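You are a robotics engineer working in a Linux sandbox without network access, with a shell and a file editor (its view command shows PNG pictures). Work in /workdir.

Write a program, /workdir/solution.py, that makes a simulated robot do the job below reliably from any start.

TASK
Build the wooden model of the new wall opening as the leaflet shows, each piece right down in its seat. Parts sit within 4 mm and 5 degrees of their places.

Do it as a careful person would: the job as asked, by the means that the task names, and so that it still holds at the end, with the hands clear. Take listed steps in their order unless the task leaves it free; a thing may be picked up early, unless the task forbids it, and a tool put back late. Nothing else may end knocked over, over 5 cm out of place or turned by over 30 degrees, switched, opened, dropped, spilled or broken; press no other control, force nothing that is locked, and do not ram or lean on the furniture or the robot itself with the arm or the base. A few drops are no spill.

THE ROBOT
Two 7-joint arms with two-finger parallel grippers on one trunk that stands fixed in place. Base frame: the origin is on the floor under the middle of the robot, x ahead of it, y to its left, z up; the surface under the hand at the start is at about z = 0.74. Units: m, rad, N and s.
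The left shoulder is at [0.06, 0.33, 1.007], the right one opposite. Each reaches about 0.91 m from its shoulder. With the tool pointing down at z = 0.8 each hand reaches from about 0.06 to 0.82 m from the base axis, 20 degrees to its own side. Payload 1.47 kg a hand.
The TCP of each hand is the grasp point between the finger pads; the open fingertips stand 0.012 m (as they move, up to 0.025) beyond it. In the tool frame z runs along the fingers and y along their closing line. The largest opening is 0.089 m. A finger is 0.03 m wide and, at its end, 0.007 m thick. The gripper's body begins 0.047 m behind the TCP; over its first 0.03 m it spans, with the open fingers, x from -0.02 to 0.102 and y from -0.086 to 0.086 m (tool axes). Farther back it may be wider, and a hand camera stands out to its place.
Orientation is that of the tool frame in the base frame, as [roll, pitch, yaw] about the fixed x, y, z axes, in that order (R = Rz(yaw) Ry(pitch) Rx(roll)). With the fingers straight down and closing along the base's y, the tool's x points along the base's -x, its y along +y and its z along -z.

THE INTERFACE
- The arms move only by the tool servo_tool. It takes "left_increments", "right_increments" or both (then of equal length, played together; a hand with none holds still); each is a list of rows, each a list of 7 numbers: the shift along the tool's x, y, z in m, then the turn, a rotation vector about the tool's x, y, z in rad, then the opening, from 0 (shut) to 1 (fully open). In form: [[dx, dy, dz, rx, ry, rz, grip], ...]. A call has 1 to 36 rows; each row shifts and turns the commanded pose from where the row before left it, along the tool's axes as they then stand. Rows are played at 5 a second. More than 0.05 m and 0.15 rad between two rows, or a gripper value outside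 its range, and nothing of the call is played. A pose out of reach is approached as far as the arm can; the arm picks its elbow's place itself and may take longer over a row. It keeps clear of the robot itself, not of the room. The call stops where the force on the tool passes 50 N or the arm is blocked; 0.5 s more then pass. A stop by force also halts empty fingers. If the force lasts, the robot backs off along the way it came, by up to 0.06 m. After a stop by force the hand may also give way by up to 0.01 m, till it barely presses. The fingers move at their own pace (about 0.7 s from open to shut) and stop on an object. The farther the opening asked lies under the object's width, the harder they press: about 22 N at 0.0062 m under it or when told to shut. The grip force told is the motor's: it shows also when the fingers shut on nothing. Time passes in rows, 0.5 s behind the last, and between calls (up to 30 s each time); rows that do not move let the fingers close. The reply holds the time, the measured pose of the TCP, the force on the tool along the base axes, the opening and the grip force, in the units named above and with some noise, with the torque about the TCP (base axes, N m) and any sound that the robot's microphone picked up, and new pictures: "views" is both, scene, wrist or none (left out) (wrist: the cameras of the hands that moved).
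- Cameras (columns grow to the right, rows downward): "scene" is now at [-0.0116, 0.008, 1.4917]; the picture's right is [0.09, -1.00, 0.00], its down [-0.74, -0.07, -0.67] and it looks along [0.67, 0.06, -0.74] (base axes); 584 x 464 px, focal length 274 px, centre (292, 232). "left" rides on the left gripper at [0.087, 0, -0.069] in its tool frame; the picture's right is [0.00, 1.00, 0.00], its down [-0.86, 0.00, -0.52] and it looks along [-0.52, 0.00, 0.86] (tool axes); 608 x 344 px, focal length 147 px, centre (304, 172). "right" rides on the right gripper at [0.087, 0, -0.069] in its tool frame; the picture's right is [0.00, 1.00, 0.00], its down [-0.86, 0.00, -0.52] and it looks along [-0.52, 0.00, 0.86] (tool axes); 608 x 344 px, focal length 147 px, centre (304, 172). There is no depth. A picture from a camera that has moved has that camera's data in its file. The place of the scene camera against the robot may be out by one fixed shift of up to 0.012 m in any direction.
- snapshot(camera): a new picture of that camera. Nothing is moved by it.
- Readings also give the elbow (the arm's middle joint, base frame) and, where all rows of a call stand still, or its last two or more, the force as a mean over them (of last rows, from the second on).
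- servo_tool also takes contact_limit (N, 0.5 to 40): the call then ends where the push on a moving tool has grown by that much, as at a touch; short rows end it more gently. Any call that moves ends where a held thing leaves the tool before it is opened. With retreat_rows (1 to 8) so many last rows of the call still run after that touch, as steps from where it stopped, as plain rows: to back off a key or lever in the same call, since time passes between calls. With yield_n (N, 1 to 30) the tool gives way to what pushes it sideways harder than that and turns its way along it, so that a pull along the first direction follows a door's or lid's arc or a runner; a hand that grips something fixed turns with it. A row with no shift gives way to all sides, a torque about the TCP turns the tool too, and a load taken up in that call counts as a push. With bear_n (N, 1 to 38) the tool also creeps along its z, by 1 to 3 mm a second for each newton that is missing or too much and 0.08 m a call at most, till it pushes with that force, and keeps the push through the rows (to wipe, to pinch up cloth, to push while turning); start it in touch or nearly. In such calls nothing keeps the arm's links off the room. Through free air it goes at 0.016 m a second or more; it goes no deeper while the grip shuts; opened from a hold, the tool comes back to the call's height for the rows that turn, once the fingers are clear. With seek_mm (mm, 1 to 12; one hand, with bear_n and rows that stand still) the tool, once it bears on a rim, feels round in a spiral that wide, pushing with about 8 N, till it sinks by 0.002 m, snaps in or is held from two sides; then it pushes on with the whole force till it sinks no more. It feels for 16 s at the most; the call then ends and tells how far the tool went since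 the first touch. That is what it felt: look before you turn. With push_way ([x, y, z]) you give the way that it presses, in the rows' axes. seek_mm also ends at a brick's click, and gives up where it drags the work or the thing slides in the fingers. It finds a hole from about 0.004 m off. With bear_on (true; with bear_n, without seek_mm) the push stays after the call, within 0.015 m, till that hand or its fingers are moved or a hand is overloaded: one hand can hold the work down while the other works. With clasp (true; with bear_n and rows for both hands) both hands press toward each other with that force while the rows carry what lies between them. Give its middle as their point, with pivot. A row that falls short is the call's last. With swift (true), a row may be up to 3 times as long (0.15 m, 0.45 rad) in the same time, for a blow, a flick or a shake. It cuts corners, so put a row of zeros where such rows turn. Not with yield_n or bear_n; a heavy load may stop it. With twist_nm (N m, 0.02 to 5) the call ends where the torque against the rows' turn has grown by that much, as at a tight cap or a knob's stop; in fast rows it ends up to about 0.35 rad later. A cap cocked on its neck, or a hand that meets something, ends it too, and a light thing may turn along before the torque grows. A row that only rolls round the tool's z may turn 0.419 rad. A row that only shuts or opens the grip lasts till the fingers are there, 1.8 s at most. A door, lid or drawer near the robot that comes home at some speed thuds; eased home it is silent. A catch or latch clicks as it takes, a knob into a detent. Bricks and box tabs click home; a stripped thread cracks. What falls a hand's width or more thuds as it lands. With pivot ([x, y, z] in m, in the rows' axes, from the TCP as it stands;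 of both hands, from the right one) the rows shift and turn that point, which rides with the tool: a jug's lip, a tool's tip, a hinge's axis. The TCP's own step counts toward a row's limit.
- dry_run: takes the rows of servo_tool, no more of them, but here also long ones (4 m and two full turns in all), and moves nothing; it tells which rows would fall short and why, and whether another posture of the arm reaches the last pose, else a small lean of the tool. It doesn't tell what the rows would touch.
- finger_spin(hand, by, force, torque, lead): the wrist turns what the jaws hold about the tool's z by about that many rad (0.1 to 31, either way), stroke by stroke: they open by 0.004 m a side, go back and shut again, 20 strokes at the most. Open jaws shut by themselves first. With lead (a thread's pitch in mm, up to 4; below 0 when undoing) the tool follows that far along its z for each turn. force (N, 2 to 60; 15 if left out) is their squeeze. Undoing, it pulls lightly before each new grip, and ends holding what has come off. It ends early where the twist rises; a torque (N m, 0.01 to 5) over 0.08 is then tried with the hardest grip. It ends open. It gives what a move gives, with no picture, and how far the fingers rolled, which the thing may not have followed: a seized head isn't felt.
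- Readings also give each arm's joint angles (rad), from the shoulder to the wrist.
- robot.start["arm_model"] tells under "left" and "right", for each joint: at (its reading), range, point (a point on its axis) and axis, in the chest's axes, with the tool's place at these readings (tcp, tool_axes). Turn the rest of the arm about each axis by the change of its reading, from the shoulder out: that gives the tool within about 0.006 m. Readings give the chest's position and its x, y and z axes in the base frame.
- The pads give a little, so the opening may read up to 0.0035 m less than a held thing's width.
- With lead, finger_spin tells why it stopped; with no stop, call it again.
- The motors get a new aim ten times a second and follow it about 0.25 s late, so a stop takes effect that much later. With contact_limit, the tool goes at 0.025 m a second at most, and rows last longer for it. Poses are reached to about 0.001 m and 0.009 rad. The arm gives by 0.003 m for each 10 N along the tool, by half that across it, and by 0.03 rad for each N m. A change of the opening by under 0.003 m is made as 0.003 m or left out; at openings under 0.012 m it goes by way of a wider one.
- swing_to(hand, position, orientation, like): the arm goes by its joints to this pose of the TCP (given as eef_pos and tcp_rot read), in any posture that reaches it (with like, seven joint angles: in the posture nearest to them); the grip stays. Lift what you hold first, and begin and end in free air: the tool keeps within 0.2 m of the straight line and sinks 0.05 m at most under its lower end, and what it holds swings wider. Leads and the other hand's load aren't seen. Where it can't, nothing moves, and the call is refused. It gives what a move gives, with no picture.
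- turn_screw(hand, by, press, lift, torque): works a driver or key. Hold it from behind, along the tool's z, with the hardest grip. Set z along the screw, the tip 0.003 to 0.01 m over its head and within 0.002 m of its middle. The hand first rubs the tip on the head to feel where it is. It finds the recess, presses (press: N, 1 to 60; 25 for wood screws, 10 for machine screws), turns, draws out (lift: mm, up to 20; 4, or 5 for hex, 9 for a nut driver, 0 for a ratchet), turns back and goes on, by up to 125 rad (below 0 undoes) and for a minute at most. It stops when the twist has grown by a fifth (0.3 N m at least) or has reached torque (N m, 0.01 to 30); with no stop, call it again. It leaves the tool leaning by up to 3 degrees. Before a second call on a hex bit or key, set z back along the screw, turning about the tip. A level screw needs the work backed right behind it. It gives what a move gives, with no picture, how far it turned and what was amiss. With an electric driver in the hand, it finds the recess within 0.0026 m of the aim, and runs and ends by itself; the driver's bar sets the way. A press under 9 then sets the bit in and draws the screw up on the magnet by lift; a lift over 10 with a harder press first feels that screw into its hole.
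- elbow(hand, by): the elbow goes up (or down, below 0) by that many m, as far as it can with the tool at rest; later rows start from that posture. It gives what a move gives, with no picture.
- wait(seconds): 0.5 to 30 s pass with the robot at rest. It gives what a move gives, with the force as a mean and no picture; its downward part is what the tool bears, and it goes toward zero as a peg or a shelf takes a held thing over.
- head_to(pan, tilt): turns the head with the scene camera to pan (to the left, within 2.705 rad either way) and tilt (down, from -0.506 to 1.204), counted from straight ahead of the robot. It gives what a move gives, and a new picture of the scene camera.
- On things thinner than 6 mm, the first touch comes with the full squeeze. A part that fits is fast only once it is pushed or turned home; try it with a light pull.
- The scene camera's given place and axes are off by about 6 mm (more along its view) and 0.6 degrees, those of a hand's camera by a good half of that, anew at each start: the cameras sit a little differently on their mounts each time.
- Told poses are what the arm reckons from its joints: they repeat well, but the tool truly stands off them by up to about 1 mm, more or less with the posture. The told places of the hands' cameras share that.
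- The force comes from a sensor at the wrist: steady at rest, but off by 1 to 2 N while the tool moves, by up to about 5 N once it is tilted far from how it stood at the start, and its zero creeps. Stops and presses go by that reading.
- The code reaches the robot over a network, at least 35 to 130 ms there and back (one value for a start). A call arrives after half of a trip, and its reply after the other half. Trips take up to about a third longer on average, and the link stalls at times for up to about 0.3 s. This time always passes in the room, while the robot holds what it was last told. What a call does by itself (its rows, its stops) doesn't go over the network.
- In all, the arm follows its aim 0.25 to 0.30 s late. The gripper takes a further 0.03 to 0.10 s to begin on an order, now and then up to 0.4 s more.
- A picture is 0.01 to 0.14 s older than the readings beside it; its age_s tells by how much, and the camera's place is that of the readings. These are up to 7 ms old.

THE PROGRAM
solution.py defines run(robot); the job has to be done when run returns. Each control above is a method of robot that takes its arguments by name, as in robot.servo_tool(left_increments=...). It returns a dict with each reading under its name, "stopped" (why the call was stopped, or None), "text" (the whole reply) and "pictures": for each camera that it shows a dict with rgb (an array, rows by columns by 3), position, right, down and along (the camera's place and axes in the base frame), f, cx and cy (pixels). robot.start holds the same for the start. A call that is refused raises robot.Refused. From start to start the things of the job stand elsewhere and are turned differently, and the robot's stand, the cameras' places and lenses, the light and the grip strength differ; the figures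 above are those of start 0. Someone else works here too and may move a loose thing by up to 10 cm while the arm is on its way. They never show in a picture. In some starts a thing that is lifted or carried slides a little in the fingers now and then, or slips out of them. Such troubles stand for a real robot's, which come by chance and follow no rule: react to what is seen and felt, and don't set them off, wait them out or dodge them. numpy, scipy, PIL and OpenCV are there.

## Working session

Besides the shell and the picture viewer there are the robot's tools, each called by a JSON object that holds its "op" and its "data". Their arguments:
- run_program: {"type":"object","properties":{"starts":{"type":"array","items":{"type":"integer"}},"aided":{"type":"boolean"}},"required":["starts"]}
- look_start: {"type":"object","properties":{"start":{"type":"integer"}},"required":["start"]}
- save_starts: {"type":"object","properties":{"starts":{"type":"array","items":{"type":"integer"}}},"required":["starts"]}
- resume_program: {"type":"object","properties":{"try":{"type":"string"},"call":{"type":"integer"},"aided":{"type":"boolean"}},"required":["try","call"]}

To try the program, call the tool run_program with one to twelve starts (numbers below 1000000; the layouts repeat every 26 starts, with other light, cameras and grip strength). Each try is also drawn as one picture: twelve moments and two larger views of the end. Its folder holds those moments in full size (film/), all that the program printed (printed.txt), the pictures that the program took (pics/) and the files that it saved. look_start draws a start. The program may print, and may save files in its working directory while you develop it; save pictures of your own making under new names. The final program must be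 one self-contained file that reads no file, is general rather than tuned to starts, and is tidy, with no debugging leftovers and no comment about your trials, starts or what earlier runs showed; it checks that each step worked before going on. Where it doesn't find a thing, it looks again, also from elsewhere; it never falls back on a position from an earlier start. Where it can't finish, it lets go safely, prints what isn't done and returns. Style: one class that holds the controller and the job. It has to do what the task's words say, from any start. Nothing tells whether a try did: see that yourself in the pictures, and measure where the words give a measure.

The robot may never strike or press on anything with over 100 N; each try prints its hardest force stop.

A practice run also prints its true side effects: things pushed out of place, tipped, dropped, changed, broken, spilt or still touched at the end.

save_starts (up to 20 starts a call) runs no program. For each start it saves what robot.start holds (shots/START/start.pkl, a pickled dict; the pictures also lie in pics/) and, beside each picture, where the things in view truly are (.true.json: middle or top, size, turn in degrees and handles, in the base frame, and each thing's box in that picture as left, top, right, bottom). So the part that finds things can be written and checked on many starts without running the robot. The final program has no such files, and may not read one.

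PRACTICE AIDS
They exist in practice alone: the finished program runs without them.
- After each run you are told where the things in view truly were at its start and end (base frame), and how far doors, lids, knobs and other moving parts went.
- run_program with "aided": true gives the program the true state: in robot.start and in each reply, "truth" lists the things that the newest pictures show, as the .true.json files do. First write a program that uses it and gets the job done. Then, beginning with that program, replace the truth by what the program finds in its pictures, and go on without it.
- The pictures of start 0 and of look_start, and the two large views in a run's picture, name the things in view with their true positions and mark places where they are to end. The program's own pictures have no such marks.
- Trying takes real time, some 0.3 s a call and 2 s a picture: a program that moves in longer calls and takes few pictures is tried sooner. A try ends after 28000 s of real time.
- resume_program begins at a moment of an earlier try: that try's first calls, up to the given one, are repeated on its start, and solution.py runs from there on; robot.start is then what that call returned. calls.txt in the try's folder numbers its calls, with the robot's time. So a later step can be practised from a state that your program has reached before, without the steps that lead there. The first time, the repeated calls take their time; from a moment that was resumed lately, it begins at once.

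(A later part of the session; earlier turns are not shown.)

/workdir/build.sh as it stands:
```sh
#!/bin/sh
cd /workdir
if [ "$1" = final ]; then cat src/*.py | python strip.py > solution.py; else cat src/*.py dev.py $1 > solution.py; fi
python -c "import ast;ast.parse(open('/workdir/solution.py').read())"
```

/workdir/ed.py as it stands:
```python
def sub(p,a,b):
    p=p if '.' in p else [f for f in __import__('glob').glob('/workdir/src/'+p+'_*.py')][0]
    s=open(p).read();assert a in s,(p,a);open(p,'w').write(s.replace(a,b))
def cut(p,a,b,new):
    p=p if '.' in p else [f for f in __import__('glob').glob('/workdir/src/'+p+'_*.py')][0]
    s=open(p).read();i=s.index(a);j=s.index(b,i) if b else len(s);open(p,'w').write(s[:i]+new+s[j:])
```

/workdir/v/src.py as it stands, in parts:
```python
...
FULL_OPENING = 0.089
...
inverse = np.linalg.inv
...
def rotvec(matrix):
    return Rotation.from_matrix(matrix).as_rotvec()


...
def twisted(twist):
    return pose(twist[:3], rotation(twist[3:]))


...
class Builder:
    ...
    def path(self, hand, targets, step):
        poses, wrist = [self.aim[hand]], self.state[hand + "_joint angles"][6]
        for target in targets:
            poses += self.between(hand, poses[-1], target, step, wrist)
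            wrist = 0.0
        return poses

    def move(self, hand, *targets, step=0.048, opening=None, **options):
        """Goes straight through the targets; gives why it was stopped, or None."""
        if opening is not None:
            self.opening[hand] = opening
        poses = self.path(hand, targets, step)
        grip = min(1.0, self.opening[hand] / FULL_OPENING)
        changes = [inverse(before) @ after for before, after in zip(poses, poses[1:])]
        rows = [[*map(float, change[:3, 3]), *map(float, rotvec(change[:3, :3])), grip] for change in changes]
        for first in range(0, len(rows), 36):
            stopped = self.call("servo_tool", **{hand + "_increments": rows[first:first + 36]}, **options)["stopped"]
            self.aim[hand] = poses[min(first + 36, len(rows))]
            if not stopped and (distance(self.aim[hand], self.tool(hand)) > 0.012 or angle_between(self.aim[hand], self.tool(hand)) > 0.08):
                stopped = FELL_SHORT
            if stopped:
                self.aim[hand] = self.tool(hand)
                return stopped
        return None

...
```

```bash
cd /workdir && grep -E "^(149|15[0-7]) " runs/023_start44/trace.txt | cut -c1-200; echo; grep -E "^(109|11[0-6]) " runs/023_start27/trace.txt | cut -c1-200; echo;  grep -E "^(19[0-8]) " runs/023_start36/trace.txt | cut -c1-200; cat show.py | head -40
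```

```text
149 372.1 l rows1 [0.2952, -0.0166, 1.0081] q[0.124, -0.426, 0.696, 2.274, 0.452, 1.089, -0.899] el[-0.028, 0.307, 1.2908] F[-0.1, -0.1, -0.4] w27.9 g28
150 373.6 l rows5 [0.2981, -0.0167, 0.9898] q[0.124, -0.401, 0.71, 2.311, 0.452, 1.031, -0.906] el[-0.0209, 0.3061, 1.2922] F[0.0, -0.4, -0.6] w27.9 g28
151 374.4 l rows1 [0.2969, -0.0165, 0.9905] q[0.126, -0.405, 0.709, 2.311, 0.454, 1.033, -0.904] el[-0.0228, 0.3062, 1.292] F[-0.1, -0.2, -0.3] w27.9 g27
152 376.8 l rows9 [0.2977, -0.0176, 0.98] q[0.126, -0.389, 0.721, 2.33, 0.454, 1.0, -0.904] el[-0.0179, 0.305, 1.2932] F[-0.1, 0.0, -0.4] w27.9 g28
153 384.5 l rows36 [0.2978, -0.0183, 0.9355] q[0.094, -0.33, 0.794, 2.412, 0.469, 0.857, -0.916] el[-0.003, 0.2982, 1.2961] F[-0.1, 0.0, -0.4] w27.9 g28
154 388.6 l rows18 [0.2987, -0.019, 0.9161] q[0.089, -0.286, 0.82, 2.44, 0.457, 0.785, -0.908] el[0.0081, 0.2961, 1.2981] F[-0.3, 1.0, 4.6] w27.9 g28
155 390.0 l rows1 [0.2986, -0.0188, 0.9162] q[0.089, -0.286, 0.819, 2.44, 0.459, 0.787, -0.909] el[0.009, 0.2962, 1.2981] F[0.0, -0.1, 0.3] w41.6 g0
156 391.4 l rows4 [0.2977, -0.0191, 0.9642] q[0.11, -0.37, 0.752, 2.358, 0.461, 0.951, -0.906] el[-0.014, 0.3019, 1.2939] F[0.0, -0.1, 0.4] w41.6 g0
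157 392.7 l rows4 [0.1772, -0.0271, 1.0498] q[0.288, -0.709, 0.698, 2.295, 0.56, 1.292, -0.733] el[-0.1032, 0.343, 1.256] F[0.3, -0.2, 0.1] w41.6 g0

109 268.7 l rows1 [0.6523, -0.0461, 1.0083] q[0.22, 0.717, 0.419, 1.049, 0.073, 1.203, -1.04] el[0.2789, 0.2589, 1.196] F[-0.4, 0.3, 0.3] w28.1 g28
110 270.3 l rows5 [0.6509, -0.0441, 0.9903] q[0.206, 0.71, 0.422, 1.114, 0.08, 1.154, -1.063] el[0.278, 0.262, 1.1981] F[-0.5, 0.0, 0.0] w28.1 g28
111 272.8 l rows9 [0.6513, -0.0433, 0.9796] q[0.201, 0.712, 0.422, 1.143, 0.082, 1.124, -1.072] el[0.279, 0.2629, 1.1979] F[-0.4, 0.3, 0.3] w28.1 g29
112 280.6 l rows36 [0.6513, -0.0428, 0.9355] q[0.19, 0.731, 0.421, 1.237, 0.084, 1.019, -1.096] el[0.2829, 0.2651, 1.1929] F[-0.5, 0.2, 0.4] w28.1 g28
113 284.6 l rows17 [0.6509, -0.0421, 0.9171] q[0.187, 0.742, 0.421, 1.274, 0.086, 0.972, -1.108] el[0.2851, 0.266, 1.1911] F[-0.5, -0.2, 2.4] w28.1 g28
114 286.0 l rows1 [0.6505, -0.0412, 0.9156] q[0.185, 0.744, 0.421, 1.276, 0.084, 0.974, -1.108] el[0.286, 0.2659, 1.1901] F[-0.4, 0.4, 0.9] w42.5 g0
115 287.4 l rows4 [0.6511, -0.0427, 0.9659] q[0.195, 0.717, 0.424, 1.173, 0.08, 1.096, -1.079] el[0.2799, 0.2639, 1.1961] F[-0.3, 0.2, 0.3] w42.5 g0
116 289.6 l rows4 [0.5319, -0.0457, 1.0509] q[0.126, 0.274, 0.506, 1.592, 0.216, 1.082, -1.023] el[0.1792, 0.2891, 1.2771] F[-0.4, 0.4, 0.7] w42.5 g0

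190 431.7 l rows1 [0.4372, -0.0037, 1.007] q[-0.665, 0.033, 1.333, 1.951, 0.157, 1.08, -1.091] el[0.1088, 0.3039, 1.2991] F[0.5, -0.1, -0.9] w28.0 g28
191 433.4 l rows5 [0.4378, -0.0032, 0.9889] q[-0.639, 0.079, 1.323, 1.99, 0.11, 1.026, -1.065] el[0.119, 0.31, 1.2981] F[0.4, -0.1, -0.6] w28.0 g28
192 434.1 l rows1 [0.4379, -0.0032, 0.9891] q[-0.639, 0.077, 1.323, 1.99, 0.11, 1.026, -1.065] el[0.119, 0.31, 1.2981] F[0.4, 0.1, -0.7] w28.0 g28
193 436.6 l rows9 [0.4384, -0.0037, 0.9777] q[-0.614, 0.112, 1.307, 2.009, 0.072, 0.993, -1.04] el[0.127, 0.3149, 1.297] F[0.5, 0.0, -0.8] w28.0 g28
194 444.4 l rows36 [0.4382, -0.0055, 0.9348] q[-0.534, 0.23, 1.255, 2.082, -0.066, 0.874, -0.951] el[0.1571, 0.3289, 1.2892] F[0.3, 0.1, -0.6] w28.0 g28
195 448.3 l rows17 [0.4385, -0.0062, 0.9158] q[-0.483, 0.271, 1.206, 2.107, -0.119, 0.826, -0.92] el[0.1678, 0.331, 1.2841] F[0.1, 0.3, 3.3] w28.0 g28
196 449.8 l rows1 [0.4386, -0.006, 0.9158] q[-0.483, 0.271, 1.206, 2.107, -0.117, 0.827, -0.92] el[0.1678, 0.331, 1.2841] F[0.5, 0.0, -0.1] w41.6 g0
197 451.2 l rows4 [0.4374, -0.0063, 0.9639] q[-0.592, 0.159, 1.306, 2.033, 0.014, 0.953, -0.997] el[0.138, 0.3217, 1.2939] F[0.4, 0.1, 0.0] w41.6 g0
198 453.0 l rows6 [0.3188, 0.0083, 1.051] q[-0.344, -0.604, 0.89, 2.131, 0.654, 1.388, -1.346] el[-0.0569, 0.245, 1.2671] F[0.9, -0.1, 0.0] w41.6 g0
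from off import *
def load(f):
    me,hand,pic=pickle.load(open(f,'rb'));b=Builder.__new__(Builder);vars(b).update(me);b.note=lambda *w:print(*w);vars(b).setdefault('tint',{});vars(b).setdefault('doubts',[])
    for t in b.things: t.shape=SHAPES[t.kind]
    return b,b.view_of(hand,pic)
if __name__=='__main__':
    d=glob.glob('/workdir/runs/'+sys.argv[1]+'*')[0];ims=[]
    for n in sys.argv[2:]:
        b,v=load(f'{d}/look{int(n):04d}.pkl');im=draw(b,v,2)[:620,308:908].copy();cv2.putText(im,n,(3,20),0,.7,(255,255,0),2);ims.append(im)
    grid(ims,3)
```

```bash
cd /workdir && sed -n 150,156p runs/023_start44/calls.txt | cut -c1-400; ls runs/023_start44 | grep -v look | head; cat summ.sh; cat mkresume.py; cat x_dry.py | head -30
```

```text
150 373.6 s servo_tool
151 374.4 s servo_tool
152 376.8 s servo_tool
153 384.5 s servo_tool
154 388.6 s servo_tool
155 390.0 s servo_tool
156 391.4 s servo_tool
calls.txt
film
film.png
log.txt
pics
printed.txt
solution.py
trace.txt
#!/bin/sh
for d in runs/$1_start*; do echo "== $d $(tail -1 $d/printed.txt | cut -c1-60) | $(grep 'seat errors' $d/log.txt | cut -c1-110)"; grep -E "TROUBLE|locate|hand over|SHORT" $d/log.txt | cut -c1-${2:-110} | head -${3:-8}; done
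"""mkresume.py RUN LOOK [code]: solution.py that goes on from the state pickled at that look"""
import sys,glob,pickle,base64,zlib,os
d=glob.glob('/workdir/runs/'+sys.argv[1]+'*')[0];me,hand,pic=pickle.load(open(f'{d}/look{int(sys.argv[2]):04d}.pkl','rb'))
code=sys.argv[3] if len(sys.argv)>3 else open('/workdir/v/code.txt').read().rstrip().replace('\n','\\n')
open('/workdir/v/res.py','w').write('''
import base64,zlib
def _init(self,robot):
    self.robot=robot;vars(self).update(pickle.loads(zlib.decompress(base64.b64decode(%r))));self.state.update(robot.start)
    for t in self.things: t.shape=SHAPES[t.kind]
Dev.__init__=_init
def _build(self):
%s
Dev.build=_build
'''%(base64.b64encode(zlib.compress(pickle.dumps(me))),'\n'.join('    '+l for l in code.split('\\n'))))
os.system('/workdir/build.sh v/res.py');print(os.path.basename(d),me['n'])
def run(robot):
    global LOG,TRACE
    TRACE=open('trace.txt','w');LOG=open('log.txt','w');b=Dev(robot);R=[]
    b.park('right');b.move('left',tool_pose((0.40,0.1,1.12),-0.5,0.3));k=0
    for z in (0.80,0.98,1.2):
      for y in (0.45,0.33,0.2,0.1,0.0,-0.1,-0.2,-0.26):
        for head,tilt in ((0.0,0.5),(0.0,0.1),(-1.2,0.4),(1.0,0.4),(-2.4,0.4)):
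            T=[tool_pose((x,y,z),head,tilt) for x in np.arange(0.42,0.09,-0.015)]
            P=[b.aim['left']]+b.between('left',b.aim['left'],T[0],0.08)[2::3]+T
            C=[inverse(p)@q for p,q in zip(P,P[1:])]
            r=robot.dry_run(left_increments=[[*map(float,c[:3,3]),*map(float,rotvec(c[:3,:3])),1.0] for c in C])
            R.append((P,{k:x for k,x in r.items() if k!='pictures'}))
    pickle.dump(R,open('dry.pkl','wb'));print(R[20][1]['text'][:600])
```

```bash
cd /workdir && cat > solution.py <<'E'
import numpy as np
def run(robot):
    def go(row,n):
        for _ in range(n): r=robot.servo_tool(left_increments=[row+[1.0]]*36)
        return np.r_[np.array(r['left_eef_pos'])*1000,r['left_tcp_rot']]
    p=go([0.0]*6,1)
    for row,n in (([0.00004,0,0,0,0,0],5),([0.00014,0,0,0,0,0],5),([0.000104,0,0,0,0,0],1),([0,0,0,0,0,0.0004],3),([0,0,0,0,0,0.00014],10)):
        q=go(row,n);print(row,n*36,(q-p).round(3));p=q
E
```

```text
(no output)
```

{"op": "run_program", "data": {"starts": [0], "aided": true}}

```text
start 0: the program ran to its end; ended at 196 s after 25 calls; force stops 0; side effects: none; picture: runs/024_start0/film.png
truly, at the start (base frame, m): model floor and wall middle [0.637, -0.01, 0.859], turned -90.0 degrees; long model stud middle [0.729, -0.341, 0.849], turned -101.0 degrees; long model stud middle [0.742, -0.278, 0.849], turned -101.0 degrees; long model stud middle [0.674, -0.33, 0.849], turned -101.0 degrees; long model stud middle [0.687, -0.267, 0.849], turned -101.0 degrees; model jack stud middle [0.619, -0.319, 0.814], turned -101.0 degrees; model jack stud middle [0.632, -0.256, 0.814], turned -101.0 degrees; short model stud middle [0.564, -0.308, 0.771], turned -101.0 degrees; short model stud middle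 [0.577, -0.246, 0.771], turned -101.0 degrees; short model stud middle [0.522, -0.235, 0.771], turned -101.0 degrees; model header middle [0.696, 0.32, 0.754], turned -100.0 degrees; model top plate middle [0.482, -0.013, 0.756], turned -88.0 degrees; model joist middle [0.362, 0.039, 0.751], turned -15.0 degrees; model joist middle [0.403, 0.289, 0.751], turned 22.0 degrees; model joist middle [0.551, 0.508, 0.751], turned -136.0 degrees; model joist middle [0.509, 0.307, 0.751], turned -28.0 degrees
truly, at the end (base frame, m): model floor and wall middle [0.637, -0.01, 0.859], turned -90.0 degrees; long model stud middle [0.729, -0.341, 0.849], turned -101.0 degrees; long model stud middle [0.742, -0.278, 0.849], turned -101.0 degrees; long model stud middle [0.674, -0.33, 0.849], turned -101.0 degrees; long model stud middle [0.687, -0.267, 0.849], turned -101.0 degrees; model jack stud middle [0.619, -0.319, 0.814], turned -101.0 degrees; model jack stud middle [0.632, -0.256, 0.814], turned -101.0 degrees; short model stud middle [0.564, -0.308, 0.771], turned -101.0 degrees; short model stud middle [0.577, -0.246, 0.771], turned -101.0 degrees; short model stud middle [0.522, -0.235, 0.771], turned -101.0 degrees; model header middle [0.696, 0.32, 0.754], turned -100.0 degrees; model top plate middle [0.482, -0.013, 0.756], turned -88.0 degrees; model joist middle [0.362, 0.039, 0.751], turned -15.0 degrees; model joist middle [0.403, 0.289, 0.751], turned 22.0 degrees; model joist middle [0.551, 0.508, 0.751], turned -136.0 degrees; model joist middle [0.509, 0.307, 0.751], turned -28.0 degrees
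[4e-05, 0, 0, 0, 0, 0] 180 [ 0.  -0.1  0.   0.   0.   0. ]
[0.00014, 0, 0, 0, 0, 0] 180 [-18.   -0.1  -0.1   0.    0.    0. ]
[0.000104, 0, 0, 0, 0, 0] 36 [-3.   0.7  0.   0.   0.   0. ]
[0, 0, 0, 0, 0, 0.0004] 108 [-1.400e+00 -2.000e-01 -4.000e-01 -1.000e-03  0.000e+00  6.248e+00]
[0, 0, 0, 0, 0, 0.00014] 360 [ 0.6   -1.     0.2    6.283  0.    -0.06 ]
```

```bash
cd /workdir && awk '/take plate/{p=1} p{print}' runs/023_start37/log.txt | grep -v -E "route|steer" | cut -c1-150 | head -130
```

```text
 219  474.0 take plate right 0.78 0.50 0.00 [0.    0.    0.032]
 223  483.9    truth long 10  [-1.7 -1.  -2.1] tilt 0 dyaw 0.2
 223  483.9    truth short 8  [-1.1 -0.8 -2.6] tilt 0 dyaw 0.2
 223  483.9 confirm plate 0.82 0.96 0.96 [0.06  2.213] 3
 225  488.2 shut 32.10 [0.3 0.1 0.7]
 229  500.2    truth plate 14 held [-0.3  1.4 -2.6] tilt 0 dyaw -0.0
 229  500.2 confirm base 0.93 0.93 0.93 [0.72  0.316] 1
 229  500.2 refine long 0.00 0.00 [0. 0. 0.] [0. 0. 0.]
 229  500.2 refine long 0.00 0.00 [0. 0. 0.] [0. 0. 0.]
 229  500.2 refine long 0.00 0.00 [0. 0. 0.] [0. 0. 0.]
 229  500.2 refine long 0.00 0.00 [0. 0. 0.] [0. 0. 0.]
 234  507.1 down 1.80 [ 0.2  0.5 -0.6] False
 235  508.5 down 0.10 [0.  0.3 4.3] False
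 239  513.9    truth base 1  [-1.9 -1.2 -2.1] tilt 0 dyaw 0.2
 239  513.9    truth long 7  [-1.6 -1.2 -2.1] tilt 0 dyaw 0.2
 239  513.9    truth long 10  [-2.5 -0.2 -2.1] tilt 0 dyaw 0.2
 239  513.9    truth jack 9  [-2.1 -1.2 -2.1] tilt 0 dyaw 0.2
 239  513.9    truth short 8  [-1.8 -1.1 -2.6] tilt 0 dyaw 0.2
 239  513.9    truth short 4  [-1.1 -1.2 -2.6] tilt 0 dyaw 0.2
 239  513.9    truth short 3  [-1.  -1.1 -2.6] tilt 0 dyaw 0.2
 239  513.9    truth plate 14  [-1.   0.9 -2.6] tilt 0 dyaw 0.2
 239  513.9 confirm base 0.93 0.93 0.93 [0.423 0.308] -1
 239  513.9 refine plate 0.94 169.00 [ 0.1 -0.   0.1] [3. 3. 2.]
 239  513.9 sits plate [-1.3 -0.1  0.1] [3. 3. 3.]
 239  513.9 take joist left 0.40 0.50 0.00 [0.    0.    0.032]
 246  536.2    truth base 1  [-2.4 -1.5 -2.2] tilt 0 dyaw 0.2
 246  536.2    truth long 11  [-2.  -1.4 -2.2] tilt 0 dyaw 0.2
 246  536.2    truth long 7  [-2.  -1.5 -2.1] tilt 0 dyaw 0.2
 246  536.2    truth long 10  [-2.8 -0.6 -2.1] tilt 0 dyaw 0.2
 246  536.2    truth long 6  [-1.8 -1.4 -2.2] tilt 0 dyaw 0.2
 246  536.2    truth jack 9  [-2.5 -1.5 -2.1] tilt 0 dyaw 0.2
 246  536.2    truth jack 5  [-1.3 -1.4 -2.2] tilt 0 dyaw 0.2
 246  536.2    truth short 8  [-2.2 -1.4 -2.7] tilt 0 dyaw 0.2
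 246  536.2    truth short 4  [-1.5 -1.5 -2.6] tilt 0 dyaw 0.2
 246  536.2    truth short 3  [-1.4 -1.5 -2.7] tilt 0 dyaw 0.2
 246  536.2    truth header 15  [-1.4 -1.5 -2.2] tilt 0 dyaw 0.2
 246  536.2    truth plate 14  [-1.4  0.5 -2.7] tilt 0 dyaw 0.2
 246  536.2 confirm joist 0.81 0.79 0.81 [-1.006  0.223] -10
 248  540.3 shut 10.00 [ 0.2 -1.  -0.5]
 251  549.4    truth joist 16 held [ 1.3  0.5 -0.1] tilt 0 dyaw 0.5
 251  549.4 confirm base 0.71 0.94 0.94 [-2.73  -0.829] 0
 251  549.4 refine plate 0.94 136.00 [-0.9  0.3 -0.3] [ 3. -2.  1.]
 254  554.7 down 6.40 [ 0.9 -2.  -1.3] False
 255  556.9 down -1.60 [ 0.6 -3.1  0.3] False
 259  561.7    truth short 4  [ 1.2 -0.7 -2.7] tilt 0 dyaw 0.2
 259  561.7    truth short 3  [ 1.3 -0.6 -2.7] tilt 0 dyaw 0.2
 259  561.7    truth header 15  [ 1.3 -1.6 -2.2] tilt 0 dyaw 0.2
 259  561.7    truth plate 14  [ 1.3  1.4 -2.7] tilt 0 dyaw 0.2
 259  561.7 confirm base 0.94 0.94 0.94 [ 0.281 -0.064] 0
 259  561.7 refine joist 0.78 64.00 [-0.2 -0.4 -1. ] [  5. -10.  -8.]
 259  561.7 sits joist [-0.3 -0.4 -1. ] [  5. -10.  -8.]
 259  561.7 take joist left 0.65 0.60 0.00 [0.    0.    0.032]
 263  570.2    truth short 4  [ 0.9 -0.6 -2.7] tilt 0 dyaw 0.2
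 263  570.2    truth short 3  [ 1.1 -0.6 -2.7] tilt 0 dyaw 0.2
 263  570.2    truth header 15  [ 1.  -1.6 -2.2] tilt 0 dyaw 0.2
 263  570.2    truth plate 14  [ 1.1  1.4 -2.7] tilt 0 dyaw 0.2
 263  570.2 confirm joist 0.89 0.92 0.89 [-0.414  0.068] 2
 265  574.2 shut 10.00 [ 0.9 -0.1 -0.7]
 268  580.6    truth joist 17 held [-0.1 -0.2  0.3] tilt 1 dyaw 0.3
 268  580.6 confirm base 0.93 0.93 0.93 [-0.858 -0.003] 0
 268  580.6 refine plate 0.93 101.00 [-2.   0.5  0.4] [ 0. -2. -0.]
 271  585.5 down 6.50 [ 0.9 -0.9 -1.1] False
 272  587.8 down -1.90 [ 1.6 -0.5  1.1] False
 276  594.0    truth short 8  [ 1.1 -0.5 -2.7] tilt 0 dyaw 0.2
 276  594.0    truth short 4  [ 1.7 -0.6 -2.7] tilt 0 dyaw 0.2
 276  594.0    truth short 3  [ 1.9 -0.5 -2.7] tilt 0 dyaw 0.2
 276  594.0    truth header 15  [ 1.9 -0.5 -2.2] tilt 0 dyaw 0.2
 276  594.0    truth plate 14  [ 1.9  1.5 -2.7] tilt 0 dyaw 0.2
 276  594.0    truth joist 16  [ 1.8 -0.4 -2.2] tilt 0 dyaw -0.8
 276  594.0 confirm base 0.91 0.91 0.91 [ 0.861 -0.656] 0
 276  594.0 refine joist 0.82 62.00 [-0.5  0.4 -1. ] [  5. -10.  -7.]
 276  594.0 sits joist [-0.6  0.3 -1. ] [  5. -10.  -7.]
 276  594.0 take joist right 0.53 0.40 0.00 [0.    0.016 0.032]
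 281  609.4    truth short 4  [ 0.9  0.1 -2.7] tilt 0 dyaw 0.2
 281  609.4    truth short 3  [ 1.   0.1 -2.7] tilt 0 dyaw 0.2
 281  609.4    truth plate 14  [ 1.1  2.1 -2.7] tilt 0 dyaw 0.2
 281  609.4 confirm joist 0.67 0.94 0.94 [0.354 1.461] 6
 283  613.5 shut 10.00 [0.4 0.4 0.5]
 286  619.9    truth joist 21 held [ 0.1 -1.5 -0.7] tilt 1 dyaw -0.7
 286  619.9 confirm base 0.94 0.94 0.94 [1.151 1.129] 1
 286  619.9 refine plate 0.85 135.00 [-1.6  0.   0.5] [2. 1. 2.]
 288  624.0 down 6.50 [0.4 0.2 0.2] False
 289  626.3 down -1.40 [0.4 0.3 3.1] False
 293  632.4    truth long 10  [-1.8 -0.1 -2.3] tilt 0 dyaw 0.1
 293  632.4    truth jack 9  [-1.4 -1.  -2.3] tilt 0 dyaw 0.1
 293  632.4    truth short 8  [-0.9 -0.9 -2.8] tilt 0 dyaw 0.1
 293  632.4    truth short 4  [-0.3 -1.  -2.8] tilt 0 dyaw 0.1
 293  632.4    truth short 3  [-0.1 -1.  -2.8] tilt 0 dyaw 0.1
 293  632.4    truth plate 14  [-0.1  1.  -2.8] tilt 0 dyaw 0.1
 293  632.4 confirm base 0.93 0.93 0.93 [-0.362  0.144] -1
 293  632.4 refine joist 0.78 78.00 [-1.8 -0.3 -1. ] [-5. 11. -7.]
 293  632.4 sits joist [-1.6 -0.2 -1. ] [-5. 11. -7.]
 293  632.4 take joist left 2.30 0.70 0.00 [0.    0.032 0.032]
 296  640.2    truth short 8  [-0.5 -1.1 -2.8] tilt 0 dyaw 0.1
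 296  640.2    truth short 4  [ 0.1 -1.2 -2.8] tilt 0 dyaw 0.1
 296  640.2    truth short 3  [ 0.3 -1.1 -2.8] tilt 0 dyaw 0.1
 296  640.2    truth plate 14  [ 0.3  0.9 -2.8] tilt 0 dyaw 0.1
 296  640.2 confirm joist 0.90 0.90 0.90 [-0.161  0.059] 1
 298  644.2 shut 10.00 [0.6 1.2 0.1]
 301  653.0    truth joist 20 held [-0.2  0.1 -2.9] tilt 5 dyaw 0.2
 301  653.0 confirm base 0.88 0.91 0.88 [-1.906 -0.406] 0
 301  653.0 refine plate 0.86 104.00 [-1.4  0.2 -0.4] [ 4. -2. -1.]
 304  658.5 down 9.40 [ 1.4 -2.1  3.2] False
 305  661.1 down 7.70 [-1.1 -1.3 12.1] False
 308  666.5 down 7.70 [ 0.1 -1.7  0.4] False
 309  668.9 down -1.00 [ 0.8 -2.7  2. ] False
 313  675.8    truth long 11  [ 1.7 -0.6 -2.3] tilt 0 dyaw 0.2
 313  675.8    truth long 7  [ 1.5 -0.8 -2.3] tilt 0 dyaw 0.2
 313  675.8    truth long 6  [ 1.8 -0.7 -2.3] tilt 0 dyaw 0.2
 313  675.8    truth short 8  [ 1.4 -0.7 -2.8] tilt 0 dyaw 0.2
 313  675.8    truth short 4  [ 2.  -0.8 -2.8] tilt 0 dyaw 0.2
 313  675.8    truth short 3  [ 2.2 -0.7 -2.8] tilt 0 dyaw 0.2
 313  675.8    truth header 15  [ 2.2 -0.7 -2.3] tilt 0 dyaw 0.2
 313  675.8    truth plate 14  [ 2.2  0.3 -2.8] tilt 0 dyaw 0.2
 313  675.8    truth joist 21  [ 2.2 -0.7 -2.3] tilt 0 dyaw -0.8
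 313  675.8    truth joist 17  [ 2.2 -0.7 -2.3] tilt 0 dyaw -0.8
 313  675.8    truth joist 16  [ 2.1 -0.6 -2.3] tilt 0 dyaw -0.8
 313  675.8    truth joist 20  [ 2.2 -0.7 -2.3] tilt 0 dyaw -0.8
 313  675.8 confirm base 0.95 0.95 0.95 [ 0.138 -0.352] 0
 313  675.8 refine joist 0.80 70.00 [-0.1 -0.6 -0.9] [  2. -10.  -5.]
 313  675.8 sits joist [-0.2 -0.6 -0.9] [  2. -10.  -5.]
 313  675.8 take joist right 2.17 0.30 0.00 [0.    0.    0.031]
 316  687.3    truth long 6  [ 1.7 -0.4 -2.2] tilt 0 dyaw 0.2
 316  687.3    truth short 8  [ 1.2 -0.4 -2.7] tilt 0 dyaw 0.2
 316  687.3    truth short 4  [ 1.9 -0.5 -2.7] tilt 0 dyaw 0.2
 316  687.3    truth short 3  [ 2.  -0.4 -2.7] tilt 0 dyaw 0.2
 316  687.3    truth header 15  [ 2.  -0.4 -2.2] tilt 0 dyaw 0.2
 316  687.3    truth plate 14  [ 2.   0.6 -2.7] tilt 0 dyaw 0.2
 316  687.3    truth joist 21  [ 2.  -0.3 -2.2] tilt 0 dyaw -0.8
 316  687.3    truth joist 17  [ 2.  -0.3 -2.2] tilt 0 dyaw -0.8
```

```bash
cd /workdir && awk '$1>=316' runs/023_start37/log.txt | grep -v -E "route|steer|truth (long|short|jack|header|base)" | cut -c1-150 | head -120
```

```text
 316  687.3    truth plate 14  [ 2.   0.6 -2.7] tilt 0 dyaw 0.2
 316  687.3    truth joist 21  [ 2.  -0.3 -2.2] tilt 0 dyaw -0.8
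 316  687.3    truth joist 17  [ 2.  -0.3 -2.2] tilt 0 dyaw -0.8
 316  687.3    truth joist 16  [ 1.9 -0.3 -2.2] tilt 0 dyaw -0.8
 316  687.3    truth joist 20  [ 2.1 -0.4 -2.2] tilt 0 dyaw -0.8
 316  687.3 confirm joist 0.80 0.81 0.80 [1.028 0.645] 0
 318  691.4 shut 10.00 [ 0.5 -0.1  0.5]
 321  698.3 confirm base 0.66 0.91 0.91 [1.903 0.824] 1
 321  698.3 refine plate 0.71 96.00 [-0.9  0.5  0.3] [2. 0. 1.]
 324  703.5 down 11.30 [-1.2 -0.2  4.9] False
 325  706.5 down 4.30 [-2.1  0.3 14. ] False
 329  712.0 confirm base 0.89 0.89 0.89 [-0.271 -0.346] 1
 329  712.0 refine joist 0.29 80.00 [-1.   1.2  0.3] [ -9.   0. -10.]
 337  723.7 confirm base 0.90 0.90 0.90 [-0.682  0.026] -1
 337  723.7 refine joist 0.51 238.00 [-1.5  1.9  1.1] [  1.   7. -12.]
 337  723.7 sits joist [-1.4  1.9  1.1] [  1.   7. -12.]
 337  723.7 take joist left 0.41 0.20 0.00 [0.   0.   0.03]
 340  731.6 confirm joist 0.90 0.90 0.90 [-0.039 -0.155] -3
 342  736.4 shut 10.00 [0.7 0.6 0.2]
 343  738.4 put down [0.47 0.24 0.74]
 346  747.8 down -0.70 [-1.  -0.1  3.2] False
 349  751.1 confirm joist 0.45 0.90 0.90 [-1.362  0.34 ] 6
 349  751.1 take joist right 0.05 0.30 0.00 [0.    0.    0.031]
 356  770.1 confirm joist 0.89 0.95 0.95 [1.067 1.915] -2
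 358  774.0 shut 10.00 [0.6 0.2 0.5]
 361  783.4 confirm base 0.92 0.92 0.92 [ 0.343 -0.653] -1
 361  783.4 refine plate 0.56 96.00 [-0.2  0.2 -0.1] [ 2. -0.  0.]
 364  788.4 down 6.70 [0.5 0.3 0.3] False
 365  790.7 down -2.70 [0.4 0.1 1.2] False
 369  796.9    truth plate 14  [-1.   0.6 -2.6] tilt 0 dyaw 0.2
 369  796.9 confirm base 0.89 0.90 0.89 [-0.332 -0.001] -1
 369  796.9 refine joist 0.76 80.00 [0.2 0.5 0.8] [-7. 11.  8.]
 369  796.9 sits joist [0.3 0.6 0.8] [-7. 11.  8.]
 377  809.9 confirm base 0.91 0.91 0.91 [-0.041 -0.151] 1
 377  809.9 refine jack 0.76 124.00 [ 0.5 -0.3 -0. ] [ 13.  12. -14.]
 377  809.9 sits jack [ 1.3 -1.2 -0. ] [ 13.  12. -14.]
 377  809.9 refine jack 0.85 99.00 [-0.  0. -0.] [-11.  -1. -24.]
 377  809.9 sits jack [-0.1  0.8 -0. ] [-11.  -1. -24.]
 377  809.9 refine long 0.83 68.00 [0.4 0.  0. ] [ -1.   7. -13.]
 377  809.9 sits long [ 1.2  0.1 -0. ] [ -1.   7. -13.]
 377  809.9 refine long 0.81 68.00 [ 0.1 -0.1  0. ] [  6.   3. -18.]
 377  809.9 sits long [ 0.3 -0.7 -0. ] [  6.   3. -18.]
 377  809.9 refine header 0.79 186.43 [ 0.4 -0.2  0. ] [ 8.  0. -0.]
 377  809.9 sits header [ 0.4 -0.4  0. ] [ 8.  0. -0.]
 377  809.9 refine short 0.70 23.00 [ 0.3  0.1 -0. ] [-1.  2.  6.]
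 377  809.9 refine short 0.67 10.00 [0.3 0.  0. ] [-0.  3.  5.]
 377  809.9 refine short 0.64 20.00 [ 0.3 -0.6  0. ] [  5.   4. -22.]
 377  809.9 refine long 0.81 88.00 [ 0.2 -0.1 -0. ] [ 2.  2. -1.]
 377  809.9 sits long [ 0.4 -0.3 -0. ] [ 2.  2. -1.]
 377  809.9 refine long 0.91 124.00 [ 0.3 -0.3  0. ] [  2.   0. -10.]
 377  809.9 sits long [ 0.3 -0.5 -0. ] [  2.   0. -10.]
 377  809.9 refine plate 0.78 454.68 [-0.1  0.   0.1] [ 4. -3. -1.]
 377  809.9 sits plate [-0.8 -0.3  0. ] [ 4. -3. -3.]
 377  809.9 refine joist 0.71 282.00 [-0.2 -0.5 -0.1] [  1. -10.  -4.]
 377  809.9 sits joist [-0.3 -0.5 -0.1] [  1. -10.  -4.]
 377  809.9 refine joist 0.70 270.00 [-0.3 -0.8 -0. ] [ -1. -17.  -7.]
 377  809.9 sits joist [-0.4 -0.8 -0. ] [ -1. -17.  -7.]
 377  809.9 refine joist 0.70 259.74 [-0.4 -0.7  0. ] [  0. -11.  -8.]
 377  809.9 sits joist [-0.5 -0.7  0. ] [  0. -11.  -8.]
 377  809.9 refine joist 0.69 265.47 [-0.5 -0.4  0. ] [  9. -13.  -4.]
 377  809.9 sits joist [-0.6 -0.5  0. ] [  9. -13.  -4.]
 377  809.9 refine joist 0.45 245.00 [-1.1  1.5  3.3] [17. -2. 15.]
 377  809.9 refine joist 0.72 236.00 [ 0.  -0.7  0. ] [  2. -15.  -1.]
 377  809.9 sits joist [-0.2 -0.8  0. ] [  2. -15.  -1.]
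 377  809.9 TROUBLE the joist is not down in its seat 
 379  813.3    truth plate 14  [-1.4 -0.1 -2.5] tilt 0 dyaw 0.2
 385  822.2 rod 0.4635644 [ 0.741 -0.164  0.992] [1. 0. 0.]
 385  822.2 rod 0.30050707 [ 0.759 -0.086  0.898] [-0.997  0.     0.077]
 385  822.2 rod 0.2853123 [ 0.749 -0.086  0.885] [0.894 0.    0.447]
 385  822.2 locate joist 4.40 0.74 [ 0.742 -0.163  0.984] [0.028 0.115 0.993] [2.935 3.135 3.483 4.397]
 385  822.2 sits joist [-0.9  0.4  7.2] [115. -29.  -8.]
 385  822.2 take joist right 0.11 0.52 0.00 [0.    0.    0.032]
 387  829.9 confirm joist 0.92 0.85 0.92 [ 0.507 -0.528] 4
 389  833.8 shut 10.00 [0.5 0.2 0.4]
 392  837.7 confirm base 0.92 0.92 0.92 [-0.511 -0.492] 1
 392  837.7 refine plate 0.79 61.00 [-0.9  0.1  0. ] [-1.  0. -1.]
 397  844.5 STOP stopped in row 9 (right hand): touch
 397  844.5 down 13.60 [ 0.  -0.1  1.8] True
 402  851.1 STOP stopped in row 10 (right hand): touch
 402  851.1 down 13.00 [0.7 0.  1.2] True
 405  855.0 STOP stopped in row 5 (right hand): touch
 405  855.0 down 14.00 [ 0.3 -0.1  0.4] True
 409  860.7 STOP stopped in row 9 (right hand): touch
 409  860.7 down 14.00 [ 0.4 -0.2  1.3] True
 412  865.5 down 7.80 [0.7 2.3 1.2] False
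 413  868.0 down -0.20 [-0.9  2.7  3.8] False
 417  874.5 confirm base 0.94 0.94 0.94 [-0.408  0.137] 0
 417  874.5 refine joist 0.77 72.00 [-0.9  0.3 -0.7] [-6. 10. -6.]
 417  874.5 sits joist [-0.8  0.4 -0.7] [-6. 10. -6.]
 425  886.1 confirm base 0.93 0.93 0.93 [ 0.088 -0.057] 0
 425  886.1 refine jack 0.78 126.00 [ 0.3 -0.2 -0. ] [ 13.   7. -14.]
 425  886.1 sits jack [ 0.8 -1.1 -0. ] [ 13.   7. -14.]
 425  886.1 refine jack 0.81 91.00 [ 0.4 -0.4  0. ] [19. -5. 14.]
 425  886.1 sits jack [ 0.  -1.8 -0. ] [19. -5. 14.]
 425  886.1 refine long 0.76 70.00 [ 0.2  0.4 -0. ] [ 0.  2. -4.]
 425  886.1 sits long [ 0.4  0.4 -0. ] [ 0.  2. -4.]
 425  886.1 refine long 0.89 67.00 [ 0.1 -0.3 -0. ] [ 5.  1. -2.]
 425  886.1 sits long [ 0.2 -0.8 -0. ] [ 5.  1. -2.]
 425  886.1 refine header 0.81 189.43 [ 0.4 -0.1  0.4] [ 2. -1.  0.]
 425  886.1 sits header [ 0.3 -0.2  0.4] [ 2. -1.  0.]
 425  886.1 refine short 0.65 23.00 [0.4 0.4 0. ] [-3.  9. -8.]
 425  886.1 refine short 0.61 10.00 [ 0.1 -0.  -0. ] [0. 1. 1.]
 425  886.1 refine short 0.72 20.00 [ 0.3 -0.6  0. ] [  6.   1. -26.]
 425  886.1 refine long 0.87 85.00 [-0.1  0.   0. ] [-0. -1. -3.]
 425  886.1 sits long [-0.2  0.1 -0. ] [-0. -1. -3.]
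 425  886.1 refine long 0.88 125.00 [ 0.2 -0.2 -0. ] [  2.   0. -16.]
 425  886.1 sits long [ 0.2 -0.5 -0. ] [  2.   0. -16.]
 425  886.1 refine plate 0.82 452.71 [-0.1  0.   0.3] [ 5. -3. -1.]
 425  886.1 sits plate [-1.3 -0.1  0.4] [ 5. -3. -1.]
 425  886.1 refine joist 0.70 279.00 [-0.3 -0.4  0.1] [ -0. -10.  -7.]
 425  886.1 sits joist [-0.4 -0.4  0.1] [ -0. -10.  -7.]
 425  886.1 refine joist 0.70 268.00 [-0.4 -1.4  0.2] [  1. -18. -10.]
 425  886.1 sits joist [-0.6 -1.4  0.2] [  1. -18. -10.]
 425  886.1 refine joist 0.74 259.62 [-0.6 -0.7 -0. ] [ 6.  1. -4.]
 425  886.1 sits joist [-0.5 -0.7 -0. ] [ 6.  1. -4.]
 425  886.1 refine joist 0.71 262.54 [-0.8 -0.3 -0.3] [15. -4. -9.]
 425  886.1 sits joist [-0.8 -0.5 -0.3] [15. -4. -9.]
 425  886.1 refine joist 0.77 235.00 [-0.5  0.1  0.1] [  3. -17.  -9.]
 425  886.1 sits joist [-0.7  0.1  0.1] [  3. -17.  -9.]
 425  886.1 refine joist 0.71 232.00 [-0.8 -0.8  0.5] [  1. -11.  -6.]
```

```bash
cd /workdir && cat > v/e.py <<'E'
from ed import *
sub('d','''        poses = self.path(hand, targets, step)
        grip = min(1.0, self.opening[hand] / FULL_OPENING)
        changes = [inverse(before) @ after for before, after in zip(poses, poses[1:])]
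        rows = [[*map(float, change[:3, 3]), *map(float, rotvec(change[:3, :3])), grip] for change in changes]
''','''        poses, rows = self.path(hand, targets, step), []
        # The robot rounds each row to 0.1 mm, which adds up over short rows unless the next one makes up for it.
        for index in range(1, len(poses)):
            change = inverse(poses[index - 1]) @ poses[index]
            row = np.r_[change[:3, 3], rotvec(change[:3, :3])].round(4)
            poses[index] = poses[index - 1] @ twisted(row)
            rows.append(row.tolist() + [min(1.0, self.opening[hand] / FULL_OPENING)])
''')
E
PYTHONPATH=. python v/e.py && cat > t33.py <<'E'
import glob,re,numpy as np,collections
S=collections.defaultdict(list)
for d in sorted(glob.glob('runs/02[13]_*')):
    L=[l.split() for l in open(d+'/log.txt') if ' truth ' not in l]
    for a,b in zip(L,L[1:]):
        if len(a)>5 and a[2]=='refine' and len(b)>3 and b[2]=='sits' and b[3]==a[3]: S[a[3],float(a[5])>1.0*{'jack':60,'long':60,'short':30,'header':160,'plate':250,'joist':130}[a[3]]].append((float(a[4]),float(a[5]),d[5:],a[0]))
for k in sorted(S): print(k,len(S[k]),np.percentile([s[0] for s in S[k]],[0,5,25,50,90]).round(2),np.percentile([s[1] for s in S[k]],[0,50,100]).round(0),sorted(S[k])[:3])
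E
python t33.py; cat t31.py | head -30
```

```text
('header', False) 27 [0.71 0.73 0.78 0.86 0.95] [121. 144. 158.] [(0.71, 136.68, '021_start51', '471'), (0.72, 150.74, '021_start45', '394'), (0.74, 144.33, '023_start30', '199')]
('header', True) 9 [0.54 0.58 0.67 0.77 0.82] [164. 186. 201.] [(0.54, 170.86, '023_start42', '413'), (0.64, 165.48, '023_start48', '394'), (0.67, 163.79, '023_start30', '410')]
('jack', False) 2 [0.68 0.68 0.69 0.7  0.72] [52. 53. 54.] [(0.68, 54.0, '021_start51', '471'), (0.73, 52.0, '021_start28', '384')]
('jack', True) 69 [0.45 0.56 0.71 0.76 0.88] [ 65.  69. 131.] [(0.45, 75.0, '023_start42', '413'), (0.53, 73.0, '021_start45', '394'), (0.53, 101.0, '021_start45', '394')]
('joist', False) 100 [0.57 0.59 0.64 0.72 0.82] [ 58.  80. 121.] [(0.57, 77.0, '021_start45', '343'), (0.57, 77.0, '023_start36', '363'), (0.58, 69.0, '023_start42', '367')]
('joist', True) 103 [0.51 0.64 0.7  0.76 0.83] [144. 243. 313.] [(0.51, 238.0, '023_start37', '337'), (0.53, 254.0, '021_start51', '471'), (0.58, 264.0, '023_start30', '410')]
('long', False) 11 [0.64 0.65 0.71 0.77 0.87] [47. 57. 60.] [(0.64, 60.0, '023_start36', '435'), (0.66, 59.0, '021_start45', '394'), (0.68, 53.0, '021_start51', '471')]
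('long', True) 133 [0.46 0.64 0.77 0.83 0.92] [ 61.  75. 144.] [(0.46, 84.0, '023_start30', '410'), (0.47, 108.0, '023_start30', '410'), (0.57, 66.0, '021_start45', '394')]
('plate', False) 17 [0.74 0.81 0.87 0.94 0.96] [166. 183. 203.] [(0.74, 203.0, '021_start44', '275'), (0.83, 171.0, '023_start48', '280'), (0.86, 166.0, '023_start30', '301')]
('plate', True) 17 [0.65 0.69 0.78 0.82 0.88] [410. 491. 589.] [(0.65, 547.14, '023_start42', '413'), (0.7, 415.3, '021_start45', '394'), (0.74, 491.21, '023_start44', '368')]
('short', True) 57 [0.62 0.7  0.78 0.85 0.9 ] [45. 45. 45.] [(0.62, 45.0, '021_start35', '220'), (0.62, 45.0, '023_start30', '242'), (0.68, 45.0, '021_start30', '222')]
# offline bench for confirm
from show import *
import os
E=[]
for d in sorted(glob.glob('runs/'+sys.argv[3])):
    if not os.path.exists(d+'/log.txt'): continue
    seen={}
    for l in open(d+'/log.txt'):
        w=l.split()
        if len(w)>3 and w[2]=='confirm' and (max(float(w[4]),float(w[5]))<.8 or w[3]=='plate'):
            seen[w[3]]=seen.get(w[3],0)+1
            if seen[w[3]]<=7 and os.path.exists(d+'/look%04d.pkl'%int(w[0])): E.append((d,int(w[0]),w[3],max(float(w[4]),float(w[5]))))
for d,n,kind,q in E[int(sys.argv[1])::int(sys.argv[2])]:
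    b,v=load(d+'/look%04d.pkl'%n);N=[];b.note=lambda *w:N.append(w);b.find_again=lambda t:N.append(('again',))
    C=[t for t in b.of_kind(kind) if t.parent is None]
    if not C: continue
    t=min(C,key=lambda t:np.linalg.norm(apply(b.frame(t),t.shape.middle)[:2]-v.tool[:2,3]));t0=time.time()
    T=[x for x in b.state.get('truth') or [] if KIND.get(x['name'])==kind]
    err=lambda:min([np.linalg.norm(apply(b.frame(t),t.shape.middle)[:2]-x['centre'][:2]) for x in T] or [-1e-3])*1000
    e0=err();r=b.confirm(v,t);e1=err();w=[x for x in N if x[0]=='confirm'][0]
    if e1>2.5 or not r or w[4]<.65: print('%s:%d %s old %.2f new %.2f %s %s err %.0f -> %.0f  %s %.1fs'%(d[5:],n,kind,q,w[4],r,N[-1][0]=='again',e0,e1,'stray'*bool(b.stray(t)),time.time()-t0),flush=True)
```

```bash
cd /workdir && grep -n -c "rounds each row" src/d_move.py && sed -n '/def move/,/return None/p' src/d_move.py && cat ed.py && cat off.py | head -30
```

```text
1
    def move(self, hand, *targets, step=0.048, opening=None, **options):
        """Goes straight through the targets; gives why it was stopped, or None."""
        if opening is not None:
            self.opening[hand] = opening
        poses, rows = self.path(hand, targets, step), []
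        # The robot rounds each row to 0.1 mm, which adds up over short rows unless the next one makes up for it.
        for index in range(1, len(poses)):
            change = inverse(poses[index - 1]) @ poses[index]
            row = np.r_[change[:3, 3], rotvec(change[:3, :3])].round(4)
            poses[index] = poses[index - 1] @ twisted(row)
            rows.append(row.tolist() + [min(1.0, self.opening[hand] / FULL_OPENING)])
        for first in range(0, len(rows), 36):
            stopped = self.call("servo_tool", **{hand + "_increments": rows[first:first + 36]}, **options)["stopped"]
            self.aim[hand] = poses[min(first + 36, len(rows))]
            if not stopped and (distance(self.aim[hand], self.tool(hand)) > 0.012 or angle_between(self.aim[hand], self.tool(hand)) > 0.08):
                stopped = FELL_SHORT
            if stopped:
                self.aim[hand] = self.tool(hand)
                return stopped
        return None
def sub(p,a,b):
    p=p if '.' in p else [f for f in __import__('glob').glob('/workdir/src/'+p+'_*.py')][0]
    s=open(p).read();assert a in s,(p,a);open(p,'w').write(s.replace(a,b))
def cut(p,a,b,new):
    p=p if '.' in p else [f for f in __import__('glob').glob('/workdir/src/'+p+'_*.py')][0]
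    s=open(p).read();i=s.index(a);j=s.index(b,i) if b else len(s);open(p,'w').write(s[:i]+new+s[j:])
import glob,numpy as np,cv2,pickle,math,sys,time
from types import SimpleNamespace as NS
from data import *
src=''.join(open(f).read() for f in sorted(glob.glob('/workdir/src/*.py')))
exec(compile(src,'SRC','exec'),globals())
open('/workdir/v/src.py','w').write(src)
np.set_printoptions(precision=2,suppress=True,linewidth=170)
KIND={'model floor and wall':'base','long model stud':'long','model jack stud':'jack','short model stud':'short','model header':'header','model top plate':'plate','model joist':'joist'}
def builder(i):
    return Builder(NS(start=pickle.load(open(f'/workdir/shots/{i%26}/start.pkl','rb'))))
def views(b,S):
    V=[]
    for v in S:
        if v['cam']!='scene': b.state.update(v['state']);V.append(b.view_of(v['cam'],v['pic']))
    return V
def seed(b,T):
    st=[t for t in T if 'stud' in t['name']]
    for t in T:
        if t['name'] in KIND and t not in st: b.add(KIND[t['name']],flat_pose(*t['centre'][:2],0,math.radians(t['yaw'])))
    j=[t for t in st if 'jack' in t['name']];c=np.mean([t['centre'] for t in j],0)
    r=b.add('rack',flat_pose(c[0],c[1],0,math.radians(j[0]['yaw'])))
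    for k,x,y in RACK_SLOTS: b.add(k,pose((x*MM,y*MM,RACK_DEPTH)),r)
def draw(b,v,s=2,things=None):
    im=cv2.resize((np.clip(v.image,0,1)**(1/2.2)*255).astype(np.uint8),None,fx=s,fy=s,interpolation=cv2.INTER_CUBIC)
    for t in things or b.things:
        P=apply(b.frame(t),t.shape.points);P=P[b.visible(v,P)]
        for u in b.project(v,P)[0]: cv2.circle(im,tuple(int(x) for x in np.round((u+.5)*s-.5)),1 if s>2 else 0,(0,255,255),-1)
    return im
```

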